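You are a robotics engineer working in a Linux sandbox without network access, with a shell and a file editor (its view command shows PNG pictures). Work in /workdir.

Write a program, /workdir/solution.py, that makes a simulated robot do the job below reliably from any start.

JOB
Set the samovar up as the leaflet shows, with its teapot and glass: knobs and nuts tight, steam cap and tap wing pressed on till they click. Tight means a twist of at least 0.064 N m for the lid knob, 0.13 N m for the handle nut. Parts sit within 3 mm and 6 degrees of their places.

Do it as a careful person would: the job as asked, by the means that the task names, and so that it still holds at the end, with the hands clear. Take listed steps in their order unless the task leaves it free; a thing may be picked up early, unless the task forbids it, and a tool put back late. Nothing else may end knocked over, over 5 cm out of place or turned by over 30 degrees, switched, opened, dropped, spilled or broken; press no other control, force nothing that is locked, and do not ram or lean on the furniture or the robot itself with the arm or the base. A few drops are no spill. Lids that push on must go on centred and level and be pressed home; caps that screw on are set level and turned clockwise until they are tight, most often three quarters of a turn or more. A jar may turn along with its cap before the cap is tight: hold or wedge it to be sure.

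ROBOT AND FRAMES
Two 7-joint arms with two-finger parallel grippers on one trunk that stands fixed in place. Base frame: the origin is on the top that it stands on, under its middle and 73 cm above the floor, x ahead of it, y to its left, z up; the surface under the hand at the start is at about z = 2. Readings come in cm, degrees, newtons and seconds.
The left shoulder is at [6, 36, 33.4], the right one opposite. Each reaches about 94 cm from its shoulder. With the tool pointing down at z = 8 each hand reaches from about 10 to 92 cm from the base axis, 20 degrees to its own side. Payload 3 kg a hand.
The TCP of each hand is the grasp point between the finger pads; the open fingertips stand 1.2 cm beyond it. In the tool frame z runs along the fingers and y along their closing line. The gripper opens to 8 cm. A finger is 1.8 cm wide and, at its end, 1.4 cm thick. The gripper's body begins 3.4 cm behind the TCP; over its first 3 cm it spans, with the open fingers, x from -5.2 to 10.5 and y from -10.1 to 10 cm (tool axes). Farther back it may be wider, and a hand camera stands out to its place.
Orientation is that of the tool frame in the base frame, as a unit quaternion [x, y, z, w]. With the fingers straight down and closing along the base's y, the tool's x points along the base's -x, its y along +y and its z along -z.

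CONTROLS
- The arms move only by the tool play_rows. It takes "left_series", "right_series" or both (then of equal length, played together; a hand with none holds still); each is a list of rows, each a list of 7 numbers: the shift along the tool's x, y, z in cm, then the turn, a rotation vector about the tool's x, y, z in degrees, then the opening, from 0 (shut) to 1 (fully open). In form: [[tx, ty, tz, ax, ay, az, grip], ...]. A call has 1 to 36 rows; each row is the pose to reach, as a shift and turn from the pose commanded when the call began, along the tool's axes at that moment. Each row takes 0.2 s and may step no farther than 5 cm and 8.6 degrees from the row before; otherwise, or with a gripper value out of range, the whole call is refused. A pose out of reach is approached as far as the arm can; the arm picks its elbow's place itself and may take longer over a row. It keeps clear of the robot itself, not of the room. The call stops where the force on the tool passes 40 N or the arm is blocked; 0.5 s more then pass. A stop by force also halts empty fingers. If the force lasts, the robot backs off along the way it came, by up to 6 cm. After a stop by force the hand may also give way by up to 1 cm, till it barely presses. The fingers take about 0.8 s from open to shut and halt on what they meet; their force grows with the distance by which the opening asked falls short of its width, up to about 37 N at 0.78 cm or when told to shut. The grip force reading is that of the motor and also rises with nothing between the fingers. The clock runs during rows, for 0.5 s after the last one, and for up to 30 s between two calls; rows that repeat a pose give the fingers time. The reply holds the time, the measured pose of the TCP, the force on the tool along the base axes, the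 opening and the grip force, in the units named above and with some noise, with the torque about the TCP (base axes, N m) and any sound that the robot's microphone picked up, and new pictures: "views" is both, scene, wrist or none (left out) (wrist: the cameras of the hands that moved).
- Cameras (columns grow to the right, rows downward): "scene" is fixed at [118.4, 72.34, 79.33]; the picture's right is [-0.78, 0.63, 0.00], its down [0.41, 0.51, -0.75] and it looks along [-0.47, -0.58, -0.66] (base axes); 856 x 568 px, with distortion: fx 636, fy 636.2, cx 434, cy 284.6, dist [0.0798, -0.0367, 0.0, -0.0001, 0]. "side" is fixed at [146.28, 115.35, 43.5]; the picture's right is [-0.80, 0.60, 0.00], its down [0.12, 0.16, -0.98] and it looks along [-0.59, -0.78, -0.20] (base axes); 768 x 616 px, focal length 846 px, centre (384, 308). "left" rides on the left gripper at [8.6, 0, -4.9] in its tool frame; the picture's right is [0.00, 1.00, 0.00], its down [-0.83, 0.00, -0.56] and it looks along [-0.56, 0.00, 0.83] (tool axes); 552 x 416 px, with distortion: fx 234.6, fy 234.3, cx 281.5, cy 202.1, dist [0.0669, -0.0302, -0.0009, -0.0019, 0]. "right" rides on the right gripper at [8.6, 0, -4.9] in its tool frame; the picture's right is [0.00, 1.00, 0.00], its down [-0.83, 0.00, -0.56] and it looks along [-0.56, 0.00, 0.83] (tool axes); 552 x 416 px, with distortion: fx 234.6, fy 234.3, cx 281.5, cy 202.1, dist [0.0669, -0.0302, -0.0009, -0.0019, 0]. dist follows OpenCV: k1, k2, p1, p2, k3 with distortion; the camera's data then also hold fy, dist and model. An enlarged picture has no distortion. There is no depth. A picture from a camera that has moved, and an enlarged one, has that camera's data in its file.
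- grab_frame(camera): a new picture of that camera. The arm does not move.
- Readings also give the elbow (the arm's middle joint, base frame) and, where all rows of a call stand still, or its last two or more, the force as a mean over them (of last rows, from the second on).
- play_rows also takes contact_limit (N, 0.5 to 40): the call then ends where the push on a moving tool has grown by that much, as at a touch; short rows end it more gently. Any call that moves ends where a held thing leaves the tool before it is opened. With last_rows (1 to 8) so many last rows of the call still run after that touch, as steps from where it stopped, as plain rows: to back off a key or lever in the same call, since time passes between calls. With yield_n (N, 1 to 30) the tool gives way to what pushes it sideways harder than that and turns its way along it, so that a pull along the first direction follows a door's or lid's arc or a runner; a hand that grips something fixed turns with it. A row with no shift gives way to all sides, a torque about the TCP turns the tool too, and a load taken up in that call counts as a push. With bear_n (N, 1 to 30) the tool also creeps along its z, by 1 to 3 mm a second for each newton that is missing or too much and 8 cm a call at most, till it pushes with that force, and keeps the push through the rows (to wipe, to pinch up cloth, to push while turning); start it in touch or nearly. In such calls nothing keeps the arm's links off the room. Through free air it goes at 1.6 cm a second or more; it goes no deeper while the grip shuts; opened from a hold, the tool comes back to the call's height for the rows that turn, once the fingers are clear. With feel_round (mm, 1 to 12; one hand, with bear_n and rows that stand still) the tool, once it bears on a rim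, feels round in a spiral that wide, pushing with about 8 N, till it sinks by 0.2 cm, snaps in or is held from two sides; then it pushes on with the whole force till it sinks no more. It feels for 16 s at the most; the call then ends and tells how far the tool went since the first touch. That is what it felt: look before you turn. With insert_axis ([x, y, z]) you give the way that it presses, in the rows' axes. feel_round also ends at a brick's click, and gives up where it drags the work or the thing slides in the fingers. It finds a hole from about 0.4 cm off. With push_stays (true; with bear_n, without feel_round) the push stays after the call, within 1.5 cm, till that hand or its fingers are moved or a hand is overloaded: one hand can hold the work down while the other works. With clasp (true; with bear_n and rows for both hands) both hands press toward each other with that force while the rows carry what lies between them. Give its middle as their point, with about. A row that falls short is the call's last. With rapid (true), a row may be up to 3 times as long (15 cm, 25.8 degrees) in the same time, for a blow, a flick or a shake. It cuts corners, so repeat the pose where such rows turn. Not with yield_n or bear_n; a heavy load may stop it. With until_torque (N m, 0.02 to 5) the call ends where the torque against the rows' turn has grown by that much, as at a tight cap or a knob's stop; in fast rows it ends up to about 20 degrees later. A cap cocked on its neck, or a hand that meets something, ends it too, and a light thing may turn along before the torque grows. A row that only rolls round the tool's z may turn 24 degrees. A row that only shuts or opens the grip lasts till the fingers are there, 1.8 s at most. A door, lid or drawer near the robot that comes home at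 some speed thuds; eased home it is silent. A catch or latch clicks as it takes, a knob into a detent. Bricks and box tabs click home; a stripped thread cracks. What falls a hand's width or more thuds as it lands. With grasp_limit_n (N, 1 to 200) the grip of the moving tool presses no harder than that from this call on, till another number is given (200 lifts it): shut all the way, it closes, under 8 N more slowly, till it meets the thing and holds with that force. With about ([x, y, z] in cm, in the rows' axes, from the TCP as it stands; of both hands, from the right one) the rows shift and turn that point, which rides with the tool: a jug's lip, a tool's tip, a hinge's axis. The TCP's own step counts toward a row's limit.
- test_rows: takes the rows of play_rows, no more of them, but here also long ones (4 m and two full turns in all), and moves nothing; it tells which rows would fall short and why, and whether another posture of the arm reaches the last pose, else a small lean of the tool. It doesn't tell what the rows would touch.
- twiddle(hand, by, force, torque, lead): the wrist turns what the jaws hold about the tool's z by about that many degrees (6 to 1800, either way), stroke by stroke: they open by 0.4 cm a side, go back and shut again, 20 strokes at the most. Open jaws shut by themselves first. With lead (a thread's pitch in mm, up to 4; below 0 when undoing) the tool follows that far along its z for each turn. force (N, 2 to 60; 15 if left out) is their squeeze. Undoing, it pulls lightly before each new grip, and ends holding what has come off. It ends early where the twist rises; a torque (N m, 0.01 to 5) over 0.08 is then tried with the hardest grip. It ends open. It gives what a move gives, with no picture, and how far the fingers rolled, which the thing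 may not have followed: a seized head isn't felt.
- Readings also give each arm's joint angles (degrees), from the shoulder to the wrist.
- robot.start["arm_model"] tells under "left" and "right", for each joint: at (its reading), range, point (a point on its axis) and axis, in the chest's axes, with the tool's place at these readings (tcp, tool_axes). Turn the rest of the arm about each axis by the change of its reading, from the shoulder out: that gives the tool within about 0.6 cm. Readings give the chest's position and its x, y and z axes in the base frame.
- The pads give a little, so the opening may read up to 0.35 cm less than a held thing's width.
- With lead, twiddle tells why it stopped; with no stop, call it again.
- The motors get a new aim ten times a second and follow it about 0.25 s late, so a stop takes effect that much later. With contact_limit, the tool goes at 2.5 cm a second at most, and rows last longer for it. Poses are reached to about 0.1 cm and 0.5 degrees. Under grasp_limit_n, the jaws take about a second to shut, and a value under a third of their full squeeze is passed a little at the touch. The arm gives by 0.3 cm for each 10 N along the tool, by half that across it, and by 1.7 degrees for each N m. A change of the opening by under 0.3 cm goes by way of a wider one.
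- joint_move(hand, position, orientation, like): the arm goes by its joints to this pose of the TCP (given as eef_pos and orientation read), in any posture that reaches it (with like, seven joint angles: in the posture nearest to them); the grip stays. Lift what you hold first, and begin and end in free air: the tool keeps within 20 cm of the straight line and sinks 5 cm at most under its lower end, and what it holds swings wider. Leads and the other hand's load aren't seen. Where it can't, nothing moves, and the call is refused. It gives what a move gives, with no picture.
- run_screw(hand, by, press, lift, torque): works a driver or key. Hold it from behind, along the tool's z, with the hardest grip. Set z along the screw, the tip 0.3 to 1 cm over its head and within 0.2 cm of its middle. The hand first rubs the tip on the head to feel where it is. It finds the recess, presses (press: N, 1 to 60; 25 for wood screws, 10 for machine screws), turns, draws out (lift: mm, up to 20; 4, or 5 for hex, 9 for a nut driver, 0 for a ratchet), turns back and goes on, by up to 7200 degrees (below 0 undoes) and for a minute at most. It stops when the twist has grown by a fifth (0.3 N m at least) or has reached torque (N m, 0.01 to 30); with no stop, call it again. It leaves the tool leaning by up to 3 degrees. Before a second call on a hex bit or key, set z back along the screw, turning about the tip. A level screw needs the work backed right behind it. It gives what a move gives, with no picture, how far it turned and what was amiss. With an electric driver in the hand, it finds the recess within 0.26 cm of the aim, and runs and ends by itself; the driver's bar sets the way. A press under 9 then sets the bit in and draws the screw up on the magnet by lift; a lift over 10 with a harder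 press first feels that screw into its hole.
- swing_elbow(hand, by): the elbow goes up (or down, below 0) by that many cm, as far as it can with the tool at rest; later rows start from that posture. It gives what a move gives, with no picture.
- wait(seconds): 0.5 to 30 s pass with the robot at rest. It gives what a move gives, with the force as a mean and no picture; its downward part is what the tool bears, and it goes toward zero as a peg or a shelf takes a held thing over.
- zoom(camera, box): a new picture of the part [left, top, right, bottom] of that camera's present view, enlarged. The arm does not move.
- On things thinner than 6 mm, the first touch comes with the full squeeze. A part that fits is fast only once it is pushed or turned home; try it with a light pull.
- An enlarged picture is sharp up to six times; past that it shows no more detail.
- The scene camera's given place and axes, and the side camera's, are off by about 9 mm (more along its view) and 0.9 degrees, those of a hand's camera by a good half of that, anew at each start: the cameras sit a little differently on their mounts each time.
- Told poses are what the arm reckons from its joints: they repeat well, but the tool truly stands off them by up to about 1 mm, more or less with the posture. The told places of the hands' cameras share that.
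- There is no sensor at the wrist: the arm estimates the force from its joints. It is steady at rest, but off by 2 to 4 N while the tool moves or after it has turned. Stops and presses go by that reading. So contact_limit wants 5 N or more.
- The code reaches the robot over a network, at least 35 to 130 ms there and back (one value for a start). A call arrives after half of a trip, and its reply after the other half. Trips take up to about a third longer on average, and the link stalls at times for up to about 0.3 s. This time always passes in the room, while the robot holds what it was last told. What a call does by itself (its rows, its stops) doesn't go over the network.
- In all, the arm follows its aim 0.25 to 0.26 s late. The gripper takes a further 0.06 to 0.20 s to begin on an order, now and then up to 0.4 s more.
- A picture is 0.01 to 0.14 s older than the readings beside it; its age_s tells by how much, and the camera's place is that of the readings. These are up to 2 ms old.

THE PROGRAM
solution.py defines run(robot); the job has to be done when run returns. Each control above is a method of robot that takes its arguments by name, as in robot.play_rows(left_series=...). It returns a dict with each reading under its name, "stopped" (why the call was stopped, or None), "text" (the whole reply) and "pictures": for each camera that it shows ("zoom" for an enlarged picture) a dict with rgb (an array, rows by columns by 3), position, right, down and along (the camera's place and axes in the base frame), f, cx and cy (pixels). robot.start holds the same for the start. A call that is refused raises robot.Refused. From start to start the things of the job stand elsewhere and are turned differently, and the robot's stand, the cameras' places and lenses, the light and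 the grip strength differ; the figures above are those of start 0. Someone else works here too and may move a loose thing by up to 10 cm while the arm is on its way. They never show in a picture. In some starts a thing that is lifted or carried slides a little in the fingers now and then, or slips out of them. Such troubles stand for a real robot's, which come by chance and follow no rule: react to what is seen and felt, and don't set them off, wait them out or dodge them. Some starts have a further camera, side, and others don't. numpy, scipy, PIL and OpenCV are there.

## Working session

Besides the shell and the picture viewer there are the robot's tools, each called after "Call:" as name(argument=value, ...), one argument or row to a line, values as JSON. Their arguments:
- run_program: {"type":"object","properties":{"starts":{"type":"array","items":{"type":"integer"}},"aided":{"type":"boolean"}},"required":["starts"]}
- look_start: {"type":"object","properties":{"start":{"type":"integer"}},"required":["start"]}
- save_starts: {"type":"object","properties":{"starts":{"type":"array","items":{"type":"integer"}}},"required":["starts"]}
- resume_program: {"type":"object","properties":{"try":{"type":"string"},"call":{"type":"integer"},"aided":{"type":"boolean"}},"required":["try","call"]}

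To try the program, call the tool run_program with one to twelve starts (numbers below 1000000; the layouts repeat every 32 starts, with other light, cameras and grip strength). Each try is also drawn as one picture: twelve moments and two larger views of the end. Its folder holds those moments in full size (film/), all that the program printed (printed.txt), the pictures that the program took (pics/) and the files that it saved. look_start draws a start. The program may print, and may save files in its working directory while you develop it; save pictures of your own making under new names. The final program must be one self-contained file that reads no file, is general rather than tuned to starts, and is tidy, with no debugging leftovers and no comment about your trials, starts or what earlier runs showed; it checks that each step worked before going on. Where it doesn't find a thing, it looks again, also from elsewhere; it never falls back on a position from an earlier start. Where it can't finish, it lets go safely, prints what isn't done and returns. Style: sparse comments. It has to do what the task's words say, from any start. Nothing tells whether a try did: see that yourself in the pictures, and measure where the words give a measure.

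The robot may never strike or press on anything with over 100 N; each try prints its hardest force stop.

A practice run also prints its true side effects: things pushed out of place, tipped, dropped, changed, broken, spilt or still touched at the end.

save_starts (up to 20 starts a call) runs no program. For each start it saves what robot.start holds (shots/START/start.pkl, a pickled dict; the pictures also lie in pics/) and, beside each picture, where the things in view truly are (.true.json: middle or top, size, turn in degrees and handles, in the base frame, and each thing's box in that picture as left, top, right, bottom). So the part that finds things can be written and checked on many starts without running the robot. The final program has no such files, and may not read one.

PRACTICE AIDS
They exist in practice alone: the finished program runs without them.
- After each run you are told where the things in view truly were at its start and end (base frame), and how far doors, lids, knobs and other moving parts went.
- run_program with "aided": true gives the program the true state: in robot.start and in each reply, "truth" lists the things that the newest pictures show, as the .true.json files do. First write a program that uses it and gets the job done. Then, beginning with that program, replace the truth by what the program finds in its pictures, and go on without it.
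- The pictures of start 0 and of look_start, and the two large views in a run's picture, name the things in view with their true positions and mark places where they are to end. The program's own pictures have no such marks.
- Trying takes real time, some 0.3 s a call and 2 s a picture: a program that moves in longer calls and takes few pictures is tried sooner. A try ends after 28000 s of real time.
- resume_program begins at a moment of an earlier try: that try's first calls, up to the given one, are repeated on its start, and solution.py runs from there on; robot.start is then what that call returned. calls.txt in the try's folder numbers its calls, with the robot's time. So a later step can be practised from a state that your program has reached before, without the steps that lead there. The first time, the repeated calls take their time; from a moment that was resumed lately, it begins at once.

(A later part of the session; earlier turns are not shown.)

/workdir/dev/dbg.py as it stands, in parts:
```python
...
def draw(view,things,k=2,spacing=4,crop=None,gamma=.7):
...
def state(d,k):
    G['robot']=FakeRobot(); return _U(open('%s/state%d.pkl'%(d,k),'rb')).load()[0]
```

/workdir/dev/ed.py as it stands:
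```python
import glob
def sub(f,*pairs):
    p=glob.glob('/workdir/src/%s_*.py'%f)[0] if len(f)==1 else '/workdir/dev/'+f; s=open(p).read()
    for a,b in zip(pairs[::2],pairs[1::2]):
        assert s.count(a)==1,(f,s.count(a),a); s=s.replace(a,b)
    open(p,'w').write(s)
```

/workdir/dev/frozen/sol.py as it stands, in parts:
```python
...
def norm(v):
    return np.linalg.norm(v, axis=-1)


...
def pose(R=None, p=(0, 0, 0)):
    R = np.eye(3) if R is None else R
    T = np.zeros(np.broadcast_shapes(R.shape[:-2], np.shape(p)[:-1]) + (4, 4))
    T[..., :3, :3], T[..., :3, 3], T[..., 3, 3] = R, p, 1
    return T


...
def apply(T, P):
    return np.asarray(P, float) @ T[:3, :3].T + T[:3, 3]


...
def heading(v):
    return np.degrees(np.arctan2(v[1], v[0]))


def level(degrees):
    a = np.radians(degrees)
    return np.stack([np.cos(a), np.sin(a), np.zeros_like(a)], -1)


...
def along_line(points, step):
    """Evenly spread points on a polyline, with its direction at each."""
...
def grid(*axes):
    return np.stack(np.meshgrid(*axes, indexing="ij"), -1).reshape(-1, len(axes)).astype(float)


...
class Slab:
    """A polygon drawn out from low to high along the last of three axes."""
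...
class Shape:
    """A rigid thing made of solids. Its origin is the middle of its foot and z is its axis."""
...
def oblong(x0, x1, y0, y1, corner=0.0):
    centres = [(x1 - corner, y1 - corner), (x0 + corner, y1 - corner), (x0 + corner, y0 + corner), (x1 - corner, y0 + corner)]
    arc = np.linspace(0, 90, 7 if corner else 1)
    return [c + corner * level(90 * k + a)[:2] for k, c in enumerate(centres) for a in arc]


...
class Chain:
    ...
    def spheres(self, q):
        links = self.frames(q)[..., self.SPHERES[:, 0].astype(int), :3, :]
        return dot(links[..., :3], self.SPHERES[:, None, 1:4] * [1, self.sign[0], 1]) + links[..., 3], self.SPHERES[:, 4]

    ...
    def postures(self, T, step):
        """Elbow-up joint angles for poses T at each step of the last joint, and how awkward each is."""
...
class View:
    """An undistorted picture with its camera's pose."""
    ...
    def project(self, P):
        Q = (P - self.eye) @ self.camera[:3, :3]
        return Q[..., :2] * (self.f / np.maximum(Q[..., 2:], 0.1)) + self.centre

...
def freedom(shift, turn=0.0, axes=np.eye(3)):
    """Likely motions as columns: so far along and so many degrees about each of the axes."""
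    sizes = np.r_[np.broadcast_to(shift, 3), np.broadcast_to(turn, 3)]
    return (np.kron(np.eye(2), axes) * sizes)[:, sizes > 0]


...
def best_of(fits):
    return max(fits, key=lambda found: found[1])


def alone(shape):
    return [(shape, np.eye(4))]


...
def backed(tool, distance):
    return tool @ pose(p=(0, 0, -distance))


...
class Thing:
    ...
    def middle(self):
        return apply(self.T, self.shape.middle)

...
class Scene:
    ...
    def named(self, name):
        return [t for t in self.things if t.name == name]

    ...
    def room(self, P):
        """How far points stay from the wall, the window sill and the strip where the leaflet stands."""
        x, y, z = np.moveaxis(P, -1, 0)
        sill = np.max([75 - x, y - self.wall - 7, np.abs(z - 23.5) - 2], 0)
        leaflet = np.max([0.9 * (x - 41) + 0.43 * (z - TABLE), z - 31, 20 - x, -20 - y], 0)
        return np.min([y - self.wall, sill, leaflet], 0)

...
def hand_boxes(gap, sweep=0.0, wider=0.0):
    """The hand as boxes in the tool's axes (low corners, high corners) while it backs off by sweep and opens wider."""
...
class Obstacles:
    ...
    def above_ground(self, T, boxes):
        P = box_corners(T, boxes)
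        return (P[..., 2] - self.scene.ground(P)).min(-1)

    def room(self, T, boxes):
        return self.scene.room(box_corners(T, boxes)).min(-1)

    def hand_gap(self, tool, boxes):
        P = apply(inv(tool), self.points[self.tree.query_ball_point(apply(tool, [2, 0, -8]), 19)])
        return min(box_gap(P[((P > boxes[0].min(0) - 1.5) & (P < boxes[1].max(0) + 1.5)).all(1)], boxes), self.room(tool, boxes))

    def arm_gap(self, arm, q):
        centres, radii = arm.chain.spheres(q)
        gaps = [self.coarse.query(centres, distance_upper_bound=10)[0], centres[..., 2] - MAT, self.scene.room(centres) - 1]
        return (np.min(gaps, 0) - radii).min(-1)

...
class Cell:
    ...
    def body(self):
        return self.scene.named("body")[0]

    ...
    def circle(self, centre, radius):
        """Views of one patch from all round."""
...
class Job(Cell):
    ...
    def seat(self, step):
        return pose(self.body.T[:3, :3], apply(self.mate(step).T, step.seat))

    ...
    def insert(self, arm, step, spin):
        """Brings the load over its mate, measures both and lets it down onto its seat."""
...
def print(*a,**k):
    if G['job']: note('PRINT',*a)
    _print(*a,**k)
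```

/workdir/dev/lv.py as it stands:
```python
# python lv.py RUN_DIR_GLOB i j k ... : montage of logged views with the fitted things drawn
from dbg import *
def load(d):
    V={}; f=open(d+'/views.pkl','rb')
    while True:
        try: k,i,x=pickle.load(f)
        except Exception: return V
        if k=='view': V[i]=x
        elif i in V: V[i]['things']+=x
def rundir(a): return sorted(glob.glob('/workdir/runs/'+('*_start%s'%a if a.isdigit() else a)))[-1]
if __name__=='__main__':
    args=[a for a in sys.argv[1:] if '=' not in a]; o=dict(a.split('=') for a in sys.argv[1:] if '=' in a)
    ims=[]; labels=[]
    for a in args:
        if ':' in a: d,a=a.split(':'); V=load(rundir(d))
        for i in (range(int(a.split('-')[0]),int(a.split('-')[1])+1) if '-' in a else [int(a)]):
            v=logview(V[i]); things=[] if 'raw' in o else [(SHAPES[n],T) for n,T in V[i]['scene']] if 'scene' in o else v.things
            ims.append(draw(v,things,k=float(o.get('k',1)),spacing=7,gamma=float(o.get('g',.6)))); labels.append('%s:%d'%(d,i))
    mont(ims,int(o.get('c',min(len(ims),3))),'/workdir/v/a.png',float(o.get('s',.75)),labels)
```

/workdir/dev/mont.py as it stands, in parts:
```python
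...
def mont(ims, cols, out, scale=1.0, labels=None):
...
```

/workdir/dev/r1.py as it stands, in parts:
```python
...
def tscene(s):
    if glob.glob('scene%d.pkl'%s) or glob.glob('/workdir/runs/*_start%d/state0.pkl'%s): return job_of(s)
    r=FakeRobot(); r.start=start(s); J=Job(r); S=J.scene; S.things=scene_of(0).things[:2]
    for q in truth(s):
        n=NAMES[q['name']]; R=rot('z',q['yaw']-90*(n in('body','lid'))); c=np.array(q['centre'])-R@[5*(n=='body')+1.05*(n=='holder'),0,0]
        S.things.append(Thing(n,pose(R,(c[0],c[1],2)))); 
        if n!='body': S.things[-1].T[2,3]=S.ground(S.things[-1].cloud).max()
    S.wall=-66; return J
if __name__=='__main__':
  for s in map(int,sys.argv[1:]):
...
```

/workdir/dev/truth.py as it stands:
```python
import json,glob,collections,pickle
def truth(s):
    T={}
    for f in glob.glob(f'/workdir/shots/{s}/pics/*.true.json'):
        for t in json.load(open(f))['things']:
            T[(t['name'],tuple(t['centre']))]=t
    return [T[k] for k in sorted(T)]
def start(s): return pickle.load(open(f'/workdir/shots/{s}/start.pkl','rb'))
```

```bash
cd /workdir; awk '$1>=201 && $1<=232 {printf "%s %s %.0f:",$1,$2,$3; for(i=4;i<=10;i++) printf " %.0f",$i; print ""}' runs/027_start3/joints.txt | paste - <(awk '$1>=201 && $1<=232 {print $4}' runs/027_start3/calls.txt); cd dev; python - <<'EOF'
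from p1 import *
import builtins; print=builtins.print
J=state('/workdir/runs/027_start3',4); a=J.arms[0]; print(a.chain.limits.T)
EOF
```

```text
201 -1 285: 46 29 -7 87 3 64 -72	wait
202 -1 294: 20 56 -6 78 90 36 65	play_rows
203 -1 294: 20 56 -6 78 90 36 65	zoom
204 -1 295: 22 63 -6 68 87 35 71	play_rows
205 -1 296: 11 64 13 68 70 26 74	joint_move
206 -1 298: 0 66 29 70 51 19 80	joint_move
207 -1 299: -7 71 41 73 29 14 91	joint_move
208 -1 300: -13 76 48 74 8 12 104	joint_move
209 -1 302: -5 77 43 65 16 15 101	play_rows
210 -1 302: -5 77 43 65 16 15 101	zoom
211 -1 303: -4 78 43 64 16 15 101	play_rows
212 -1 306: 5 85 38 46 19 21 102	play_rows
213 -1 307: 5 85 38 47 19 20 102	play_rows
214 -1 309: 4 82 38 50 19 20 102	play_rows
215 -1 312: 19 62 3 64 71 33 119	play_rows
216 -1 313: 24 62 -6 64 79 36 118	joint_move
217 -1 314: 30 64 -17 64 88 41 117	joint_move
218 -1 315: 30 64 -17 64 88 41 117	joint_move
219 -1 316: 30 64 -17 64 88 41 117	joint_move
220 -1 316: 30 64 -17 64 88 41 117	joint_move
221 -1 317: 30 64 -17 64 88 41 117	joint_move
222 -1 319: 30 62 -17 64 87 41 118	play_rows
223 -1 321: 30 62 -17 64 87 41 118	play_rows
224 -1 322: 30 62 -17 64 87 41 118	joint_move
225 -1 322: 30 62 -17 64 87 41 118	joint_move
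226 -1 323: 30 62 -17 64 87 41 118	joint_move
227 -1 324: 30 62 -17 64 87 41 118	joint_move
228 -1 325: 30 62 -17 64 87 41 118	joint_move
229 -1 326: 30 62 -17 64 87 41 118	joint_move
230 -1 327: 33 61 -21 66 89 43 119	play_rows
231 -1 329: 33 61 -21 66 89 43 119	play_rows
232 -1 330: 33 61 -21 66 89 43 119	joint_move
[[-164.  -99. -164.    6. -164.  -33. -209.]
 [ 164.   99.  164.  174.  164.  179.  119.]]
```

View /workdir/runs/027_start3/film.png

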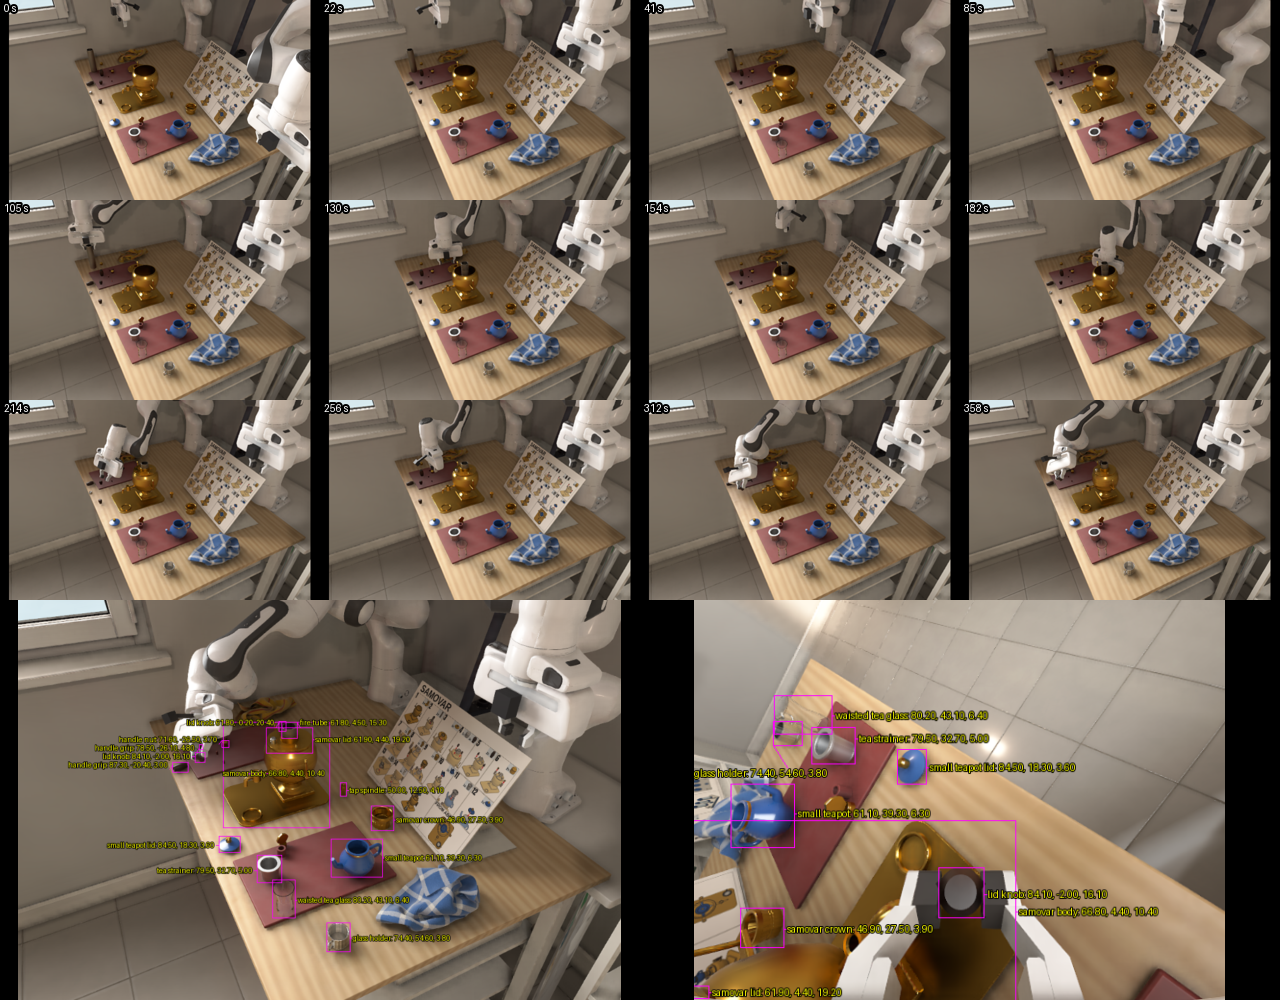

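```bash
cd /workdir/dev; cat > r2.py <<'EOF'
from r1 import *
def cands(J,name,T,O,pm=75):
    out=[]
    for a in J.arms:
        w,h,d=HOLDS[name][0]
        P=grid(range(0,360,10),np.arange(-pm,pm+1,5)); c=apply(T,UP*h)
        Ts=backed(pose(rot('z',P[:,0])@DOWN@rot('y',P[:,1]),c),d[-1]); ok=(O.above_ground(Ts,hand_boxes(3))>0); Ts=Ts[ok]; P=P[ok]
        q,cost=a.chain.postures(Ts,3.)
        for i in np.flatnonzero(np.isfinite(cost).any(1)):
            if O.hand_gap(Ts[i],hand_boxes(w+.8))<.1: cost[i]=np.inf
        i,j=np.nonzero(np.isfinite(cost))
        if len(i): out.append((a,q[i,j],P[i],cost[i,j]))
    return out
def best(J,C,cloud,D=np.eye(4)):
    O=Obstacles(J.scene,apply(D,cloud)); b=(-9,'',0,0)
    for a,q,P,c in C:
        g=O.arm_gap(a,q); k=g.argmax(); b=max(b,(round(g[k],1),a.hand[0],int(P[k,1]),round(c[k],1)))
    return b
if __name__=='__main__':
  for s in map(int,sys.argv[1:]):
    J=tscene(s); b=J.body; cloud=b.cloud; out=[]
    for step in STEPS:
        ts=[t for t in J.scene.named(step.name) if t.loose]
        O=Obstacles(J.scene,cloud)
        if step.name in('spindle','holder','glass','grip','wing'):
            r=[best(J,cands(J,step.name,J.seat(step),O,pm),cloud) for pm in (30,60)] if J.seat(step)[0,3]>74 else [(9,)]
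            if r[0][0]<2: out.append('SEAT %s %s'%(step.name,r))
        if ts:
            t=min(ts,key=lambda t:t.middle[0]-abs(t.middle[1]-5))
            if t.middle[0]>76 and abs(t.middle[1]-b.T[1,3])<22:
                C=cands(J,t.name,t.T,O); r=best(J,C,cloud)
                if r[0]<2:
                    f=lambda cl,d:max(best(J,C,cl,pose(p=d*level(heading(b.T[:3,0])+k)))[0] for k in(0,90,180,270))
                    out.append('%s(%.0f,%.0f) now %s bare %s; 4cm %s/%s 7cm %s'%(t.name,*t.middle[:2],r,best(J,C,b.cloud)[0],f(cloud,4),f(b.cloud,4),f(cloud,7)))
        else: t=Thing(step.name,np.eye(4)); J.scene.things.append(t)
        t.T=J.seat(step)@pose(rot('z',step.facings[0])); t.fitted=True; cloud=np.r_[cloud,t.cloud]
    if out: print(s,b.T[:2,3].round(0),int(heading(b.T[:3,0])),' | '.join(out).replace('np.float64','').replace("'",''),flush=True)
EOF
(python r2.py $(seq 0 15) > o1 2>&1 &  python r2.py $(seq 16 31) > o2 2>&1; wait); cat o1 o2 | sed 's/(\(-\?[0-9.]*\))/\1/g'
```

```text
0 [52.  8.] -6 wing(88,9) now (0.2, l, -35, 0.0) bare 0.2; 4cm 0.2/0.2 7cm 0.2
1 [62. -5.] 0 grip(85,-3) now (-1.5, r, -20, 1.4) bare -0.9; 4cm 0.2/0.2 7cm 1.6 | SEAT holder [(1.7, l, 30, 0.2), (2.7, l, 60, 1.1)]
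2 [56. -7.] 11 nut(85,3) now (0.1, l, 35, 0.0) bare 0.1; 4cm 0.1/0.1 7cm 0.5
4 [71. -4.] 179 nut(86,-6) now (-9, , 0, 0) bare -9; 4cm -9/-9 7cm -9
5 [66.  5.] -1 SEAT holder [(0.8, l, 30, 0.2), (2.1, l, 50, 0.5)]
7 [62.  3.] -174 holder(85,10) now (1.1, l, 45, 0.6) bare 1.1; 4cm 1.2/1.2 7cm 1.3
10 [72.  6.] 179 nut(88,4) now (-9, , 0, 0) bare -9; 4cm -9/-9 7cm -9
11 [62. -5.] 0 SEAT holder [(1.7, l, 30, 0.2), (2.7, l, 60, 1.1)]
14 [62.  1.] -2 SEAT holder [(1.9, l, 30, 0.4), (3.0, l, 55, 0.7)]
15 [61. -4.] -2 strainer(87,18) now (1.9, l, 35, 0.0) bare 1.9; 4cm 1.9/1.9 7cm 1.9 | holder(90,6) now (-2.0, l, 45, 0.3) bare -2.0; 4cm -2.0/-2.0 7cm -2.0
18 [60.  5.] -9 nut(83,11) now (1.6, l, 45, 0.7) bare 1.6; 4cm 1.8/1.8 7cm 1.9 | nut(88,9) now (-0.7, l, 45, 0.9) bare -0.7; 4cm -0.6/-0.6 7cm -0.6 | wing(84,4) now (0.2, l, 50, 0.6) bare 0.2; 4cm 0.9/0.9 7cm 2.3 | SEAT holder [(1.8, l, 30, 0.1), (3.1, l, 50, 0.6)]
21 [61.  6.] -1 wing(88,27) now (1.8, l, 30, 0.1) bare 1.8; 4cm 1.8/1.8 7cm 1.8
22 [63.  7.] -5 spindle(86,5) now (-0.8, l, -25, 0.1) bare -0.5; 4cm -0.1/0.1 7cm 0.4 | SEAT holder [(1.3, l, 30, 0.9), (2.5, l, -40, 0.3)]
23 [62.  5.] 0 strainer(86,10) now (1.3, l, 50, 0.8) bare 1.3; 4cm 1.3/1.3 7cm 1.3
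24 [70.  7.] -1 SEAT spindle [(-9, , 0, 0), (-9, , 0, 0)] | SEAT holder [(-0.8, l, 30, 0.6), (0.5, l, 45, 0.4)] | SEAT glass [(0.7, l, 30, 0.2), (1.6, l, -55, 0.6)]
26 [62.  5.] 0 strainer(85,8) now (0.4, l, 45, 0.4) bare 0.9; 4cm 0.4/1.0 7cm 0.7
27 [57.  3.] 14 potlid(85,10) now (1.5, l, 40, 0.9) bare 1.6; 4cm 1.6/1.6 7cm 1.6
28 [64.  6.] 0 spindle(86,15) now (1.7, l, 60, 1.3) bare 1.8; 4cm 1.9/1.9 7cm 1.9 | SEAT holder [(1.6, l, 30, 0.4), (2.8, l, 50, 0.6)]
```

```bash
cd /workdir/dev; cat > r3.py <<'EOF'
from r2 import *
for s,n in [(0,'wing'),(1,'grip'),(2,'nut'),(7,'holder'),(15,'holder'),(18,'nut'),(22,'spindle'),(26,'strainer'),(4,'nut'),(10,'nut')]:
    J=tscene(s); b=J.body; t=max(J.scene.named(n),key=lambda t:t.middle[0]-abs(t.middle[1]-5)); O=Obstacles(J.scene,b.cloud)
    C=cands(J,n,t.T,O if s not in(4,10) else Obstacles(J.scene,b.cloud-[30,0,0])); out=[]
    for a,q,P,c in C:
        ce,r=a.chain.spheres(q); G3=np.array([O.coarse.query(ce)[0],ce[...,2]-MAT,J.scene.room(ce)-1])-r
        for use in ([0,1,2],[0,1],[1,2]):
            k=G3[use].min((0,2)).argmax(); g=G3[:,k]; i=g.argmin(1)
            out.append('%s p%d %s'%(a.hand[0],P[k,1],' '.join('%s%.1f#%d'%(w,x.min(),x.argmin()) for w,x in zip('BTL',g)))+(' elbow %s'%ce[k,i[2]].round(0) if len(use)==3 else ''))
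    print(s,n,t.middle[:2].round(1),' | '.join(out))
EOF
python r3.py; python - <<'EOF'
import sys; sys.path.insert(0,'/workdir/dev')
from truth import *
print([q['name'] for q in truth(0)]); 
import json,glob
print(glob.glob('/workdir/shots/15/*'),glob.glob('/workdir/shots/15/pics/*'))
EOF
```

```text
0 wing [87.6  8.8] l p-35 B0.7#12 T8.6#14 L0.2#0 elbow [18. 32. 38.] | l p-35 B8.8#10 T9.5#17 L-1.1#0 | l p-35 B0.7#12 T8.6#14 L0.2#0
1 grip [84.9 -2.8] r p-20 B-0.9#13 T11.2#17 L-0.6#3 elbow [ 32. -25.  35.] | r p-20 B0.7#14 T11.2#17 L-3.9#3 | r p-35 B-4.4#13 T7.2#13 L6.0#4 | l p55 B4.2#14 T5.4#17 L-2.6#0 elbow [18. 32. 35.] | l p55 B4.3#14 T5.4#17 L-3.5#0 | l p35 B-4.4#13 T6.8#13 L-1.8#3
2 nut [85.2  3.5] r p50 B-0.8#11 T5.4#17 L-0.9#3 elbow [ 32. -25.  34.] | r p50 B0.4#14 T5.4#17 L-4.2#3 | r p45 B-3.6#12 T4.2#14 L1.8#5 | l p35 B1.2#12 T6.9#13 L0.1#0 elbow [17. 31. 38.] | l p-25 B8.9#13 T9.6#17 L-4.3#1 | l p35 B1.2#12 T6.9#13 L0.1#0
7 holder [85.4  9.7] l p45 B3.0#14 T7.7#17 L1.1#0 elbow [17. 33. 39.] | l p-35 B8.7#11 T9.4#17 L-1.1#0 | l p-35 B-5.2#13 T8.5#14 L1.3#0
15 holder [89.8  6. ] l p45 B-0.9#12 T3.0#13 L-2.0#0 elbow [18. 32. 36.] | l p50 B5.9#12 T6.7#17 L-2.6#0 | l p40 B-3.4#12 T6.7#14 L-2.0#3
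18 nut [88.4  9. ] l p45 B0.8#14 T6.4#17 L-0.7#0 elbow [18. 33. 37.] | l p50 B5.5#12 T5.4#17 L-5.1#1 | l p40 B-4.5#13 T5.5#14 L-0.5#0
22 spindle [86.   5.3] l p-25 B0.1#14 T11.5#17 L-0.5#0 elbow [18. 33. 37.] | l p65 B4.3#11 T3.9#17 L-5.0#1 | l p35 B-4.2#14 T9.1#13 L0.7#0
26 strainer [85.4  7.5] r p45 B-2.9#13 T6.9#14 L-3.4#3 elbow [ 30. -22.  32.] | r p45 B-2.5#13 T7.2#14 L-4.2#3 | r p45 B-2.9#13 T6.9#14 L-3.4#3 | l p-25 B1.0#13 T12.5#17 L0.9#0 elbow [17. 31. 39.] | l p50 B7.8#11 T8.5#17 L-1.1#0 | l p35 B-2.6#13 T10.3#14 L1.5#0
4 nut [86.2 -5.6] r p45 B-0.8#14 T3.7#14 L5.6#4 elbow [ 39. -32.  34.] | r p45 B-0.8#14 T3.7#14 L5.6#4 | r p40 B-2.3#13 T5.8#14 L6.7#4
10 nut [87.6  4.4] l p45 B-3.4#17 T1.8#13 L-1.5#0 elbow [18. 33. 36.] | l p45 B-3.4#17 T1.8#13 L-1.5#0 | l p40 B-4.9#13 T5.8#14 L-1.1#0
['fire tube', 'glass holder', 'handle grip', 'handle grip', 'handle nut', 'handle nut', 'lid knob', 'lid knob', 'samovar body', 'samovar crown', 'samovar lid', 'small teapot', 'small teapot lid', 'tap spindle', 'tea strainer', 'waisted tea glass']
['/workdir/shots/15/start.pkl', '/workdir/shots/15/pics'] ['/workdir/shots/15/pics/000_scene.png', '/workdir/shots/15/pics/000_left.json', '/workdir/shots/15/pics/000_left.png', '/workdir/shots/15/pics/000_side.true.json', '/workdir/shots/15/pics/000_scene.json', '/workdir/shots/15/pics/000_scene.true.json', '/workdir/shots/15/pics/000_right.true.json', '/workdir/shots/15/pics/000_right.png', '/workdir/shots/15/pics/000_left.true.json', '/workdir/shots/15/pics/000_side.json', '/workdir/shots/15/pics/000_right.json', '/workdir/shots/15/pics/000_side.png']
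```

```bash
cd /workdir/dev; cat mont.py | head -20; python - <<'EOF'
from p1 import *
ims=[]
for s in (0,1,10,15,18,24):
    p=start(s)['pictures']['scene']; v=View(p); im=bgr(v).copy()
    for (x,z),c in (((38,2),(0,255,0)),((25,30),(0,0,255))):
        uv=v.project(np.array([[x,y,z] for y in range(-10,61,10)],float))
        for u in uv: cv2.circle(im,tuple(u.round().astype(int)),2,c,-1)
    c=v.project(np.array([31.,22,16])).astype(int); ims.append(cv2.getRectSubPix(im,(400,330),tuple(map(float,c))))
cv2.imwrite('/workdir/v/a.png',np.vstack([np.hstack(ims[:3]),np.hstack(ims[3:])]))
EOF
```

```text
import sys, numpy as np, cv2
def mont(ims, cols, out, scale=1.0, labels=None):
    ims=[cv2.imread(i) if isinstance(i,str) else i for i in ims]
    ims=[cv2.resize(i,None,fx=scale,fy=scale,interpolation=cv2.INTER_AREA if scale<1 else cv2.INTER_CUBIC) for i in ims]
    h=max(i.shape[0] for i in ims); w=max(i.shape[1] for i in ims)
    rows=(len(ims)+cols-1)//cols
    M=np.zeros((rows*h,cols*w,3),np.uint8)
    for k,i in enumerate(ims):
        if i.ndim==2: i=cv2.cvtColor(i,cv2.COLOR_GRAY2BGR)
        i=i.copy()
        if labels: cv2.putText(i,str(labels[k]),(3,14),0,0.5,(0,255,255),1)
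        M[k//cols*h:k//cols*h+i.shape[0],k%cols*w:k%cols*w+i.shape[1]]=i
    cv2.imwrite(out,M)
if __name__=='__main__':
    mont(sys.argv[4:],int(sys.argv[2]),sys.argv[1],float(sys.argv[3]),[s.split('/')[-1][:-4] for s in sys.argv[4:]])
```

View /workdir/v/a.png

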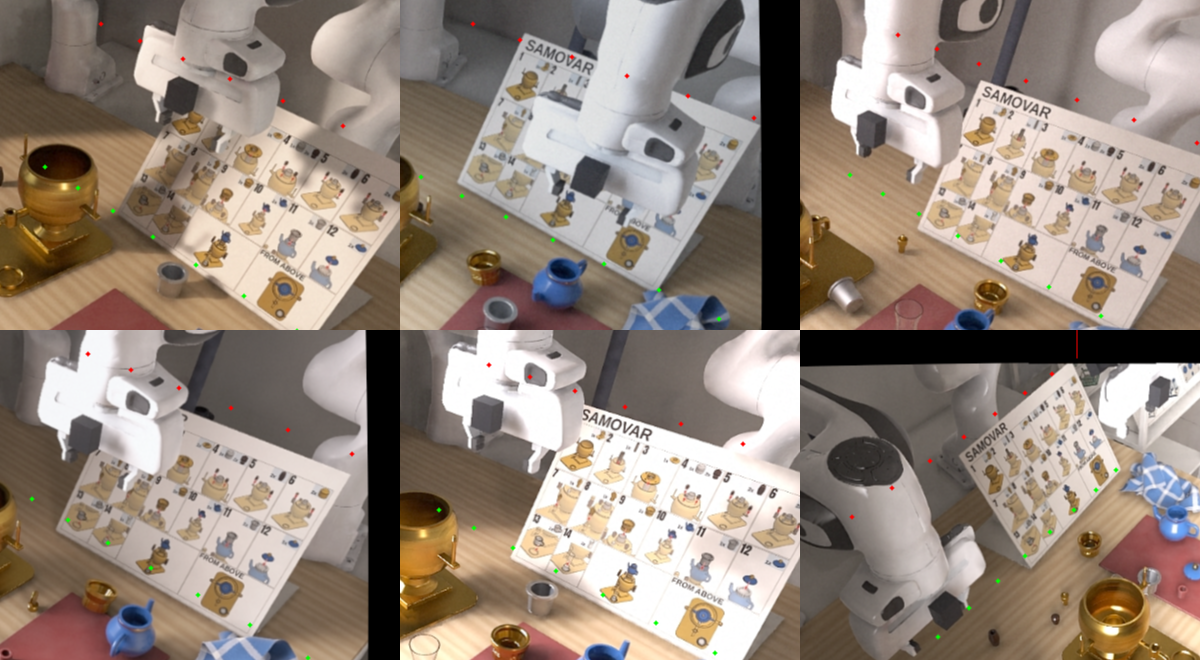

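```bash
cd /workdir/dev; python - <<'EOF'
from p1 import *
import builtins; print=builtins.print
from scipy.optimize import least_squares
D={1:((400,0),{(0,1):(524,33),(1,1):(757,122),(0,0):(458,182),(1,0):(658,290)}),10:((800,0),{(0,1):(979,80),(0,0):(918,229)}),15:((0,330),{(1,1):(340,469),(1,0):(252,645),(0,0):(57,521)}),24:((800,330),{(0,1):(960,437),(1,1):(1079,362),(0,0):(1029,568),(1,0):(1131,467)})}
V={s:View(start(s)['pictures']['scene']) for s in D}
def res(x):
    W,H,sl=x[:3]; r=[]
    for k,(s,(o,c)) in enumerate(D.items()):
        T=pose(rot('z',x[5+3*k]),(x[3+3*k],x[4+3*k],2.1))@pose(rot('y',-sl)); v=V[s]; c0=v.project(np.array([31.,22,16])).astype(int)
        for (a,b),uv in c.items(): r+=list(v.project(apply(T,[0,(a-.5)*W,b*H]))-(np.array(uv)-o-[199.5,164.5]+c0))
    return r
f=least_squares(res,[42,29,25]+[38,25,0]*4); print(f.x,np.abs(f.fun).max())
W,H,sl=f.x[:3]
sh=Shape(Slab([(0,0),(-H*np.sin(np.radians(sl)),H*np.cos(np.radians(sl))),(-H*np.sin(np.radians(sl))-.2,H*np.cos(np.radians(sl))-.1),(-.2,0)],-W/2,W/2,'xzy'),step=1)
out={}
for s in range(32):
    p=start(s)['pictures']; vs=[View(p[c]) for c in('scene','side') if c in p]
    T,sup=best_of(fit(alone(sh),pose(rot('z',0),(x,y,2)),vs[:1],freedom([1.5,2,0],[0,0,4]),4,rounds=3) for y in range(12,40,4) for x in (37,40))
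    out[s]=T; print(s,'%.0f,%.0f,%.0f:%.2f'%(*T[:2,3],heading(T[:3,0]),sup),end='; ')
pickle.dump(out,open('leaf.pkl','wb'))
EOF
```

```text
[42.289 30.326 29.446 36.444 18.529 -4.109 40.658 34.508  4.514 41.703 19.959 -0.064 40.229 40.096 -1.12 ] 10.317569574847084Traceback (most recent call last):
  File "<stdin>", line 14, in <module>
  File "/workdir/dev/sol.py", line 228, in __init__
    self.foot = self.cloud[self.cloud[:, 2] < 0.05, 0].max()
                ~~~~~~~~~~~~~~~~~~~~~~~~~~~~~~~~~~~~~~~~~~^^
    return umr_maximum(a, axis, None, out, keepdims, initial, where)
ValueError: zero-size array to reduction operation maximum which has no identity
```

```bash
cd /workdir/dev; python - <<'EOF'
from p1 import *
import builtins; print=builtins.print
W,H=42,29.7
sh=Shape(Slab(oblong(-.1,0.1,-W/2,W/2),0,H),step=1.5)
class Rect:
    middle=UP*H/2; radius=26; clear=True
    def edges(s,eye,step): return along_line([(0,-W/2,0),(0,W/2,0),(0,W/2,H),(0,-W/2,H),(0,-W/2,0)],step)
sh=Rect(); out={}; ims=[]
for s in range(32):
    p=start(s)['pictures']; vs=[View(p[c]) for c in('scene','side') if c in p]
    T,sup=best_of(fit(alone(sh),pose(rot('y',-30),(x,y,2.3)),vs[:1],freedom([1.5,2,0],[0,1,4]),4,rounds=3) for y in range(12,46,4) for x in (37,41))
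    out[s]=T; print(s,'%.0f,%.0f,%.0f top %.1f,%.1f:%.2f'%(*T[:2,3],heading(T[:3,0]),*apply(T,UP*H)[::2],sup),end='; ')
    if s in(1,10,15,24,22,18): v=vs[0]; ims.append(cv2.getRectSubPix(draw(v,[(sh,T)],1),(360,300),tuple(map(float,v.project(apply(T,sh.middle))))))
pickle.dump(out,open('leaf.pkl','wb')); mont(ims,3,'/workdir/v/a.png')
EOF
```

```text
0 40,32,-3 top 24.7,28.0:0.52; 1 37,19,-5 top 22.7,28.0:0.52; 2 41,21,-1 top 25.6,28.0:0.60; 3 39,25,-2 top 24.1,27.9:0.50; 4 41,26,-4 top 26.7,28.0:0.61; 5 42,30,-0 top 27.1,28.0:0.70; 6 41,32,0 top 25.8,28.0:0.73; 7 38,27,-1 top 22.8,28.0:0.52; 8 36,28,6 top 21.4,28.0:0.66; 9 44,36,-2 top 29.2,28.0:0.68; 10 41,34,3 top 26.0,28.0:0.57; 11 41,23,-0 top 26.7,28.1:0.58; 12 42,33,3 top 26.9,28.0:0.67; 13 41,26,-1 top 25.7,28.0:0.62; 14 39,36,-0 top 23.6,28.0:0.49; 15 42,21,1 top 27.5,28.0:0.60; 16 42,31,-3 top 26.9,28.0:0.54; 17 40,33,-1 top 25.4,28.0:0.54; 18 39,33,1 top 24.2,28.0:0.53; 19 42,34,2 top 26.8,28.0:0.67; 20 43,33,7 top 27.7,28.0:0.76; 21 42,29,5 top 27.3,28.0:0.73; 22 42,33,-2 top 27.4,28.0:0.63; 23 40,36,-0 top 24.8,28.0:0.53; 24 40,39,2 top 25.3,28.0:0.46; 25 39,28,4 top 24.1,28.0:0.51; 26 40,28,0 top 25.5,28.0:0.63; 27 42,30,4 top 27.3,28.1:0.66; 28 40,34,-4 top 25.0,28.0:0.39; 29 38,29,3 top 22.7,27.9:0.58; 30 38,31,1 top 23.2,28.0:0.47; 31 38,27,3 top 23.1,28.0:0.64; 
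```

View /workdir/v/a.png

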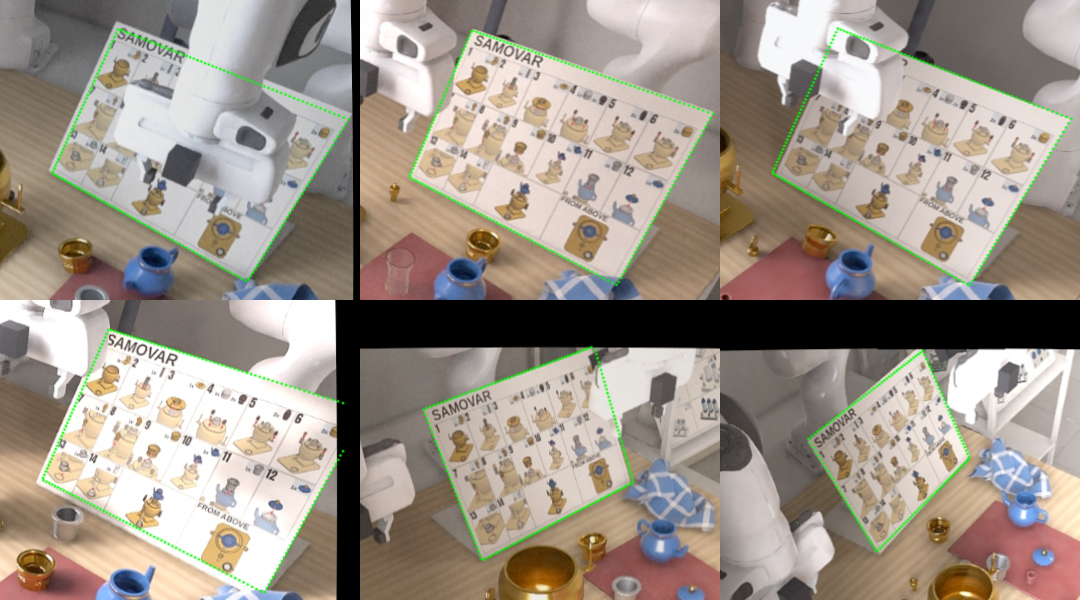

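```bash
cd /workdir/dev; python - <<'EOF'
from ed import sub
sub('g','0.9 * (x - 41) + 0.43 * (z - TABLE), z - 31, 20 - x, -20 - y]','0.87 * (x - 43) + 0.5 * (z - TABLE), z - 28, 20 - x, -8 - y]')
EOF
sed -i "s/if O.hand_gap(Ts\[i\],hand_boxes(w+.8))<.1: cost\[i\]=np.inf/if pm<70 and O.hand_gap(Ts[i],hand_boxes(w+.8))<.1: cost[i]=np.inf/" r2.py
(python r2.py $(seq 0 15) > o1 2>&1 &  python r2.py $(seq 16 31) > o2 2>&1; wait); cat o1 o2 | sed 's/(\(-\?[0-9.]*\))/\1/g'
```

```text
4 [71. -4.] 179 nut(86,-6) now (-1.1, r, 45, 3.8) bare -0.8; 4cm 1.1/1.6 7cm 3.6
5 [66.  5.] -1 SEAT holder [(1.9, l, 30, 1.6), (4.3, l, 60, 0.7)]
10 [72.  6.] 179 nut(88,4) now (-3.4, l, 45, 0.3) bare -3.4; 4cm -1.3/-1.1 7cm -0.0
15 [61. -4.] -2 holder(90,6) now (0.3, l, 55, 1.6) bare 0.3; 4cm 0.4/0.4 7cm 0.4
24 [70.  7.] -1 SEAT spindle [(-9, , 0, 0), (-9, , 0, 0)] | SEAT holder [(0.5, l, -30, 2.7), (3.2, l, 55, 0.5)]
```

```bash
cd /workdir/dev; cat > r4.py <<'EOF'
from r2 import *
def full(J,upto):
    cl=[J.body.cloud]
    for step in STEPS[:upto]:
        t=Thing(step.name,J.seat(step)@pose(rot('z',step.facings[0]))); t.fitted=True; J.scene.things.insert(0,t); cl.append(t.cloud)
    return np.vstack(cl)
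s=int(sys.argv[1]); J=tscene(s); b=J.body; c=apply(b.T,[5,0,0])
print(s,'body',b.T[:2,3].round(1),' '.join('%s(%.0f,%.0f)'%(t.name,*t.middle[:2]) for t in J.scene.things if norm(t.middle[:2]-c[:2])<33))
t=max(J.scene.named('nut'),key=lambda t:t.middle[0]-abs(t.middle[1]-5)); cloud=full(J,9 if s==24 else 7)
for th in ((0,12,25,-25) if s==24 else (0,25,-25)):
  for dx in (0,-4,-8)[:3-(s==24)]:
    row=[]
    for dy in ((-4,0,4) if s==24 else (-9,-6,-3,0,3,6)):
        D=pose(rot('z',th),c+[dx,dy,0])@pose(p=-c); cl=apply(D,cloud); O=Obstacles(J.scene,cl)
        r=best(J,cands(J,'spindle',D@J.seat(STEPS[9]),O,45) if s==24 else cands(J,'nut',t.T,O,65),cl); row.append('%5.1f%s'%r[:2])
    print(th,dx,*row)
EOF
(python r4.py 4 > o1 2>&1; python r4.py 24 >> o1 2>&1 &  python r4.py 10 > o2 2>&1; wait); cat o1 o2
```

```text
4 body [70.9 -4.1] peg mat(69,-29) body(71,-4) lid(54,-26) tube(49,-15) potlid(82,13) strainer(78,22) crown(50,18) grip(63,-19) knob(85,-25) grip(56,-35) nut(86,-6) wing(74,15) nut(84,-17)
0 0  -4.7r  -9.0  -9.0  -9.0   0.4r   2.8r
0 -4  -3.4r  -2.1r  -0.4r   0.8r   2.4r   5.4r
0 -8  -0.7r   0.5r   2.1r   3.8r   5.4r   7.8r
25 0  -4.5r  -9.0  -9.0   0.2r   1.9r   4.5r
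25 -4  -2.4r  -2.0r  -1.9r   0.5r   2.8r   5.4r
25 -8  -0.0r   0.9r   1.2r   2.5r   5.4r   6.6r
-25 0  -3.6r  -4.2r  -9.0  -9.0  -9.0   4.0r
-25 -4  -2.9r  -3.0r  -1.3r   1.0r   3.3r   5.4r
-25 -8  -0.7r   0.2r   1.2r   3.1r   6.4r   7.4r
24 body [69.8  6.7] peg mat(69,-24) cup mat(69,35) body(70,7) tube(67,-17) potlid(74,34) strainer(67,24) crown(49,27) glass(61,18) grip(48,-7) knob(56,5) nut(74,-9) wing(86,24) spindle(54,10) cap(67,-8)
0 0  -9.0  -9.0  -9.0
0 -4   4.4l   5.7l   6.4l
12 0  -9.0   2.2l   4.3l
12 -4   5.3l   6.2l   6.8l
25 0   4.9l   5.4l   5.8l
25 -4   6.8l   7.1l   7.5l
-25 0  12.3r  12.7r  -9.0
-25 -4  12.7r  12.4r  12.3r
10 body [72.5  6. ] peg mat(68,-24) cup mat(69,34) body(72,6) lid(53,-20) glass(66,31) strainer(67,19) grip(87,-6) grip(80,-13) knob(54,-8) spindle(49,15) nut(88,4) cap(80,-8)
0 0  -0.3l  -9.0  -9.0  -9.0  -9.0  -9.0
0 -4   0.7l  -0.4l  -2.4l  -4.2l  -4.3l  -3.4l
0 -8   0.9l   0.7l   0.4l  -1.0l  -2.5l  -3.6l
25 0  -9.0  -9.0  -9.0  -9.0  -9.0  -9.0
25 -4   0.7l   0.1l  -1.9l  -3.9l  -4.0l  -3.3l
25 -8   1.2l   0.7l  -0.1l  -1.6l  -3.2l  -3.3l
-25 0   0.7l  -9.0  -9.0  -9.0  -9.0  -9.0
-25 -4   0.7l  -0.1l  -1.5l  -3.2l  -4.2l  -4.1l
-25 -8   1.0l   0.7l  -0.5l  -2.2l  -2.0l  -2.4l
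```

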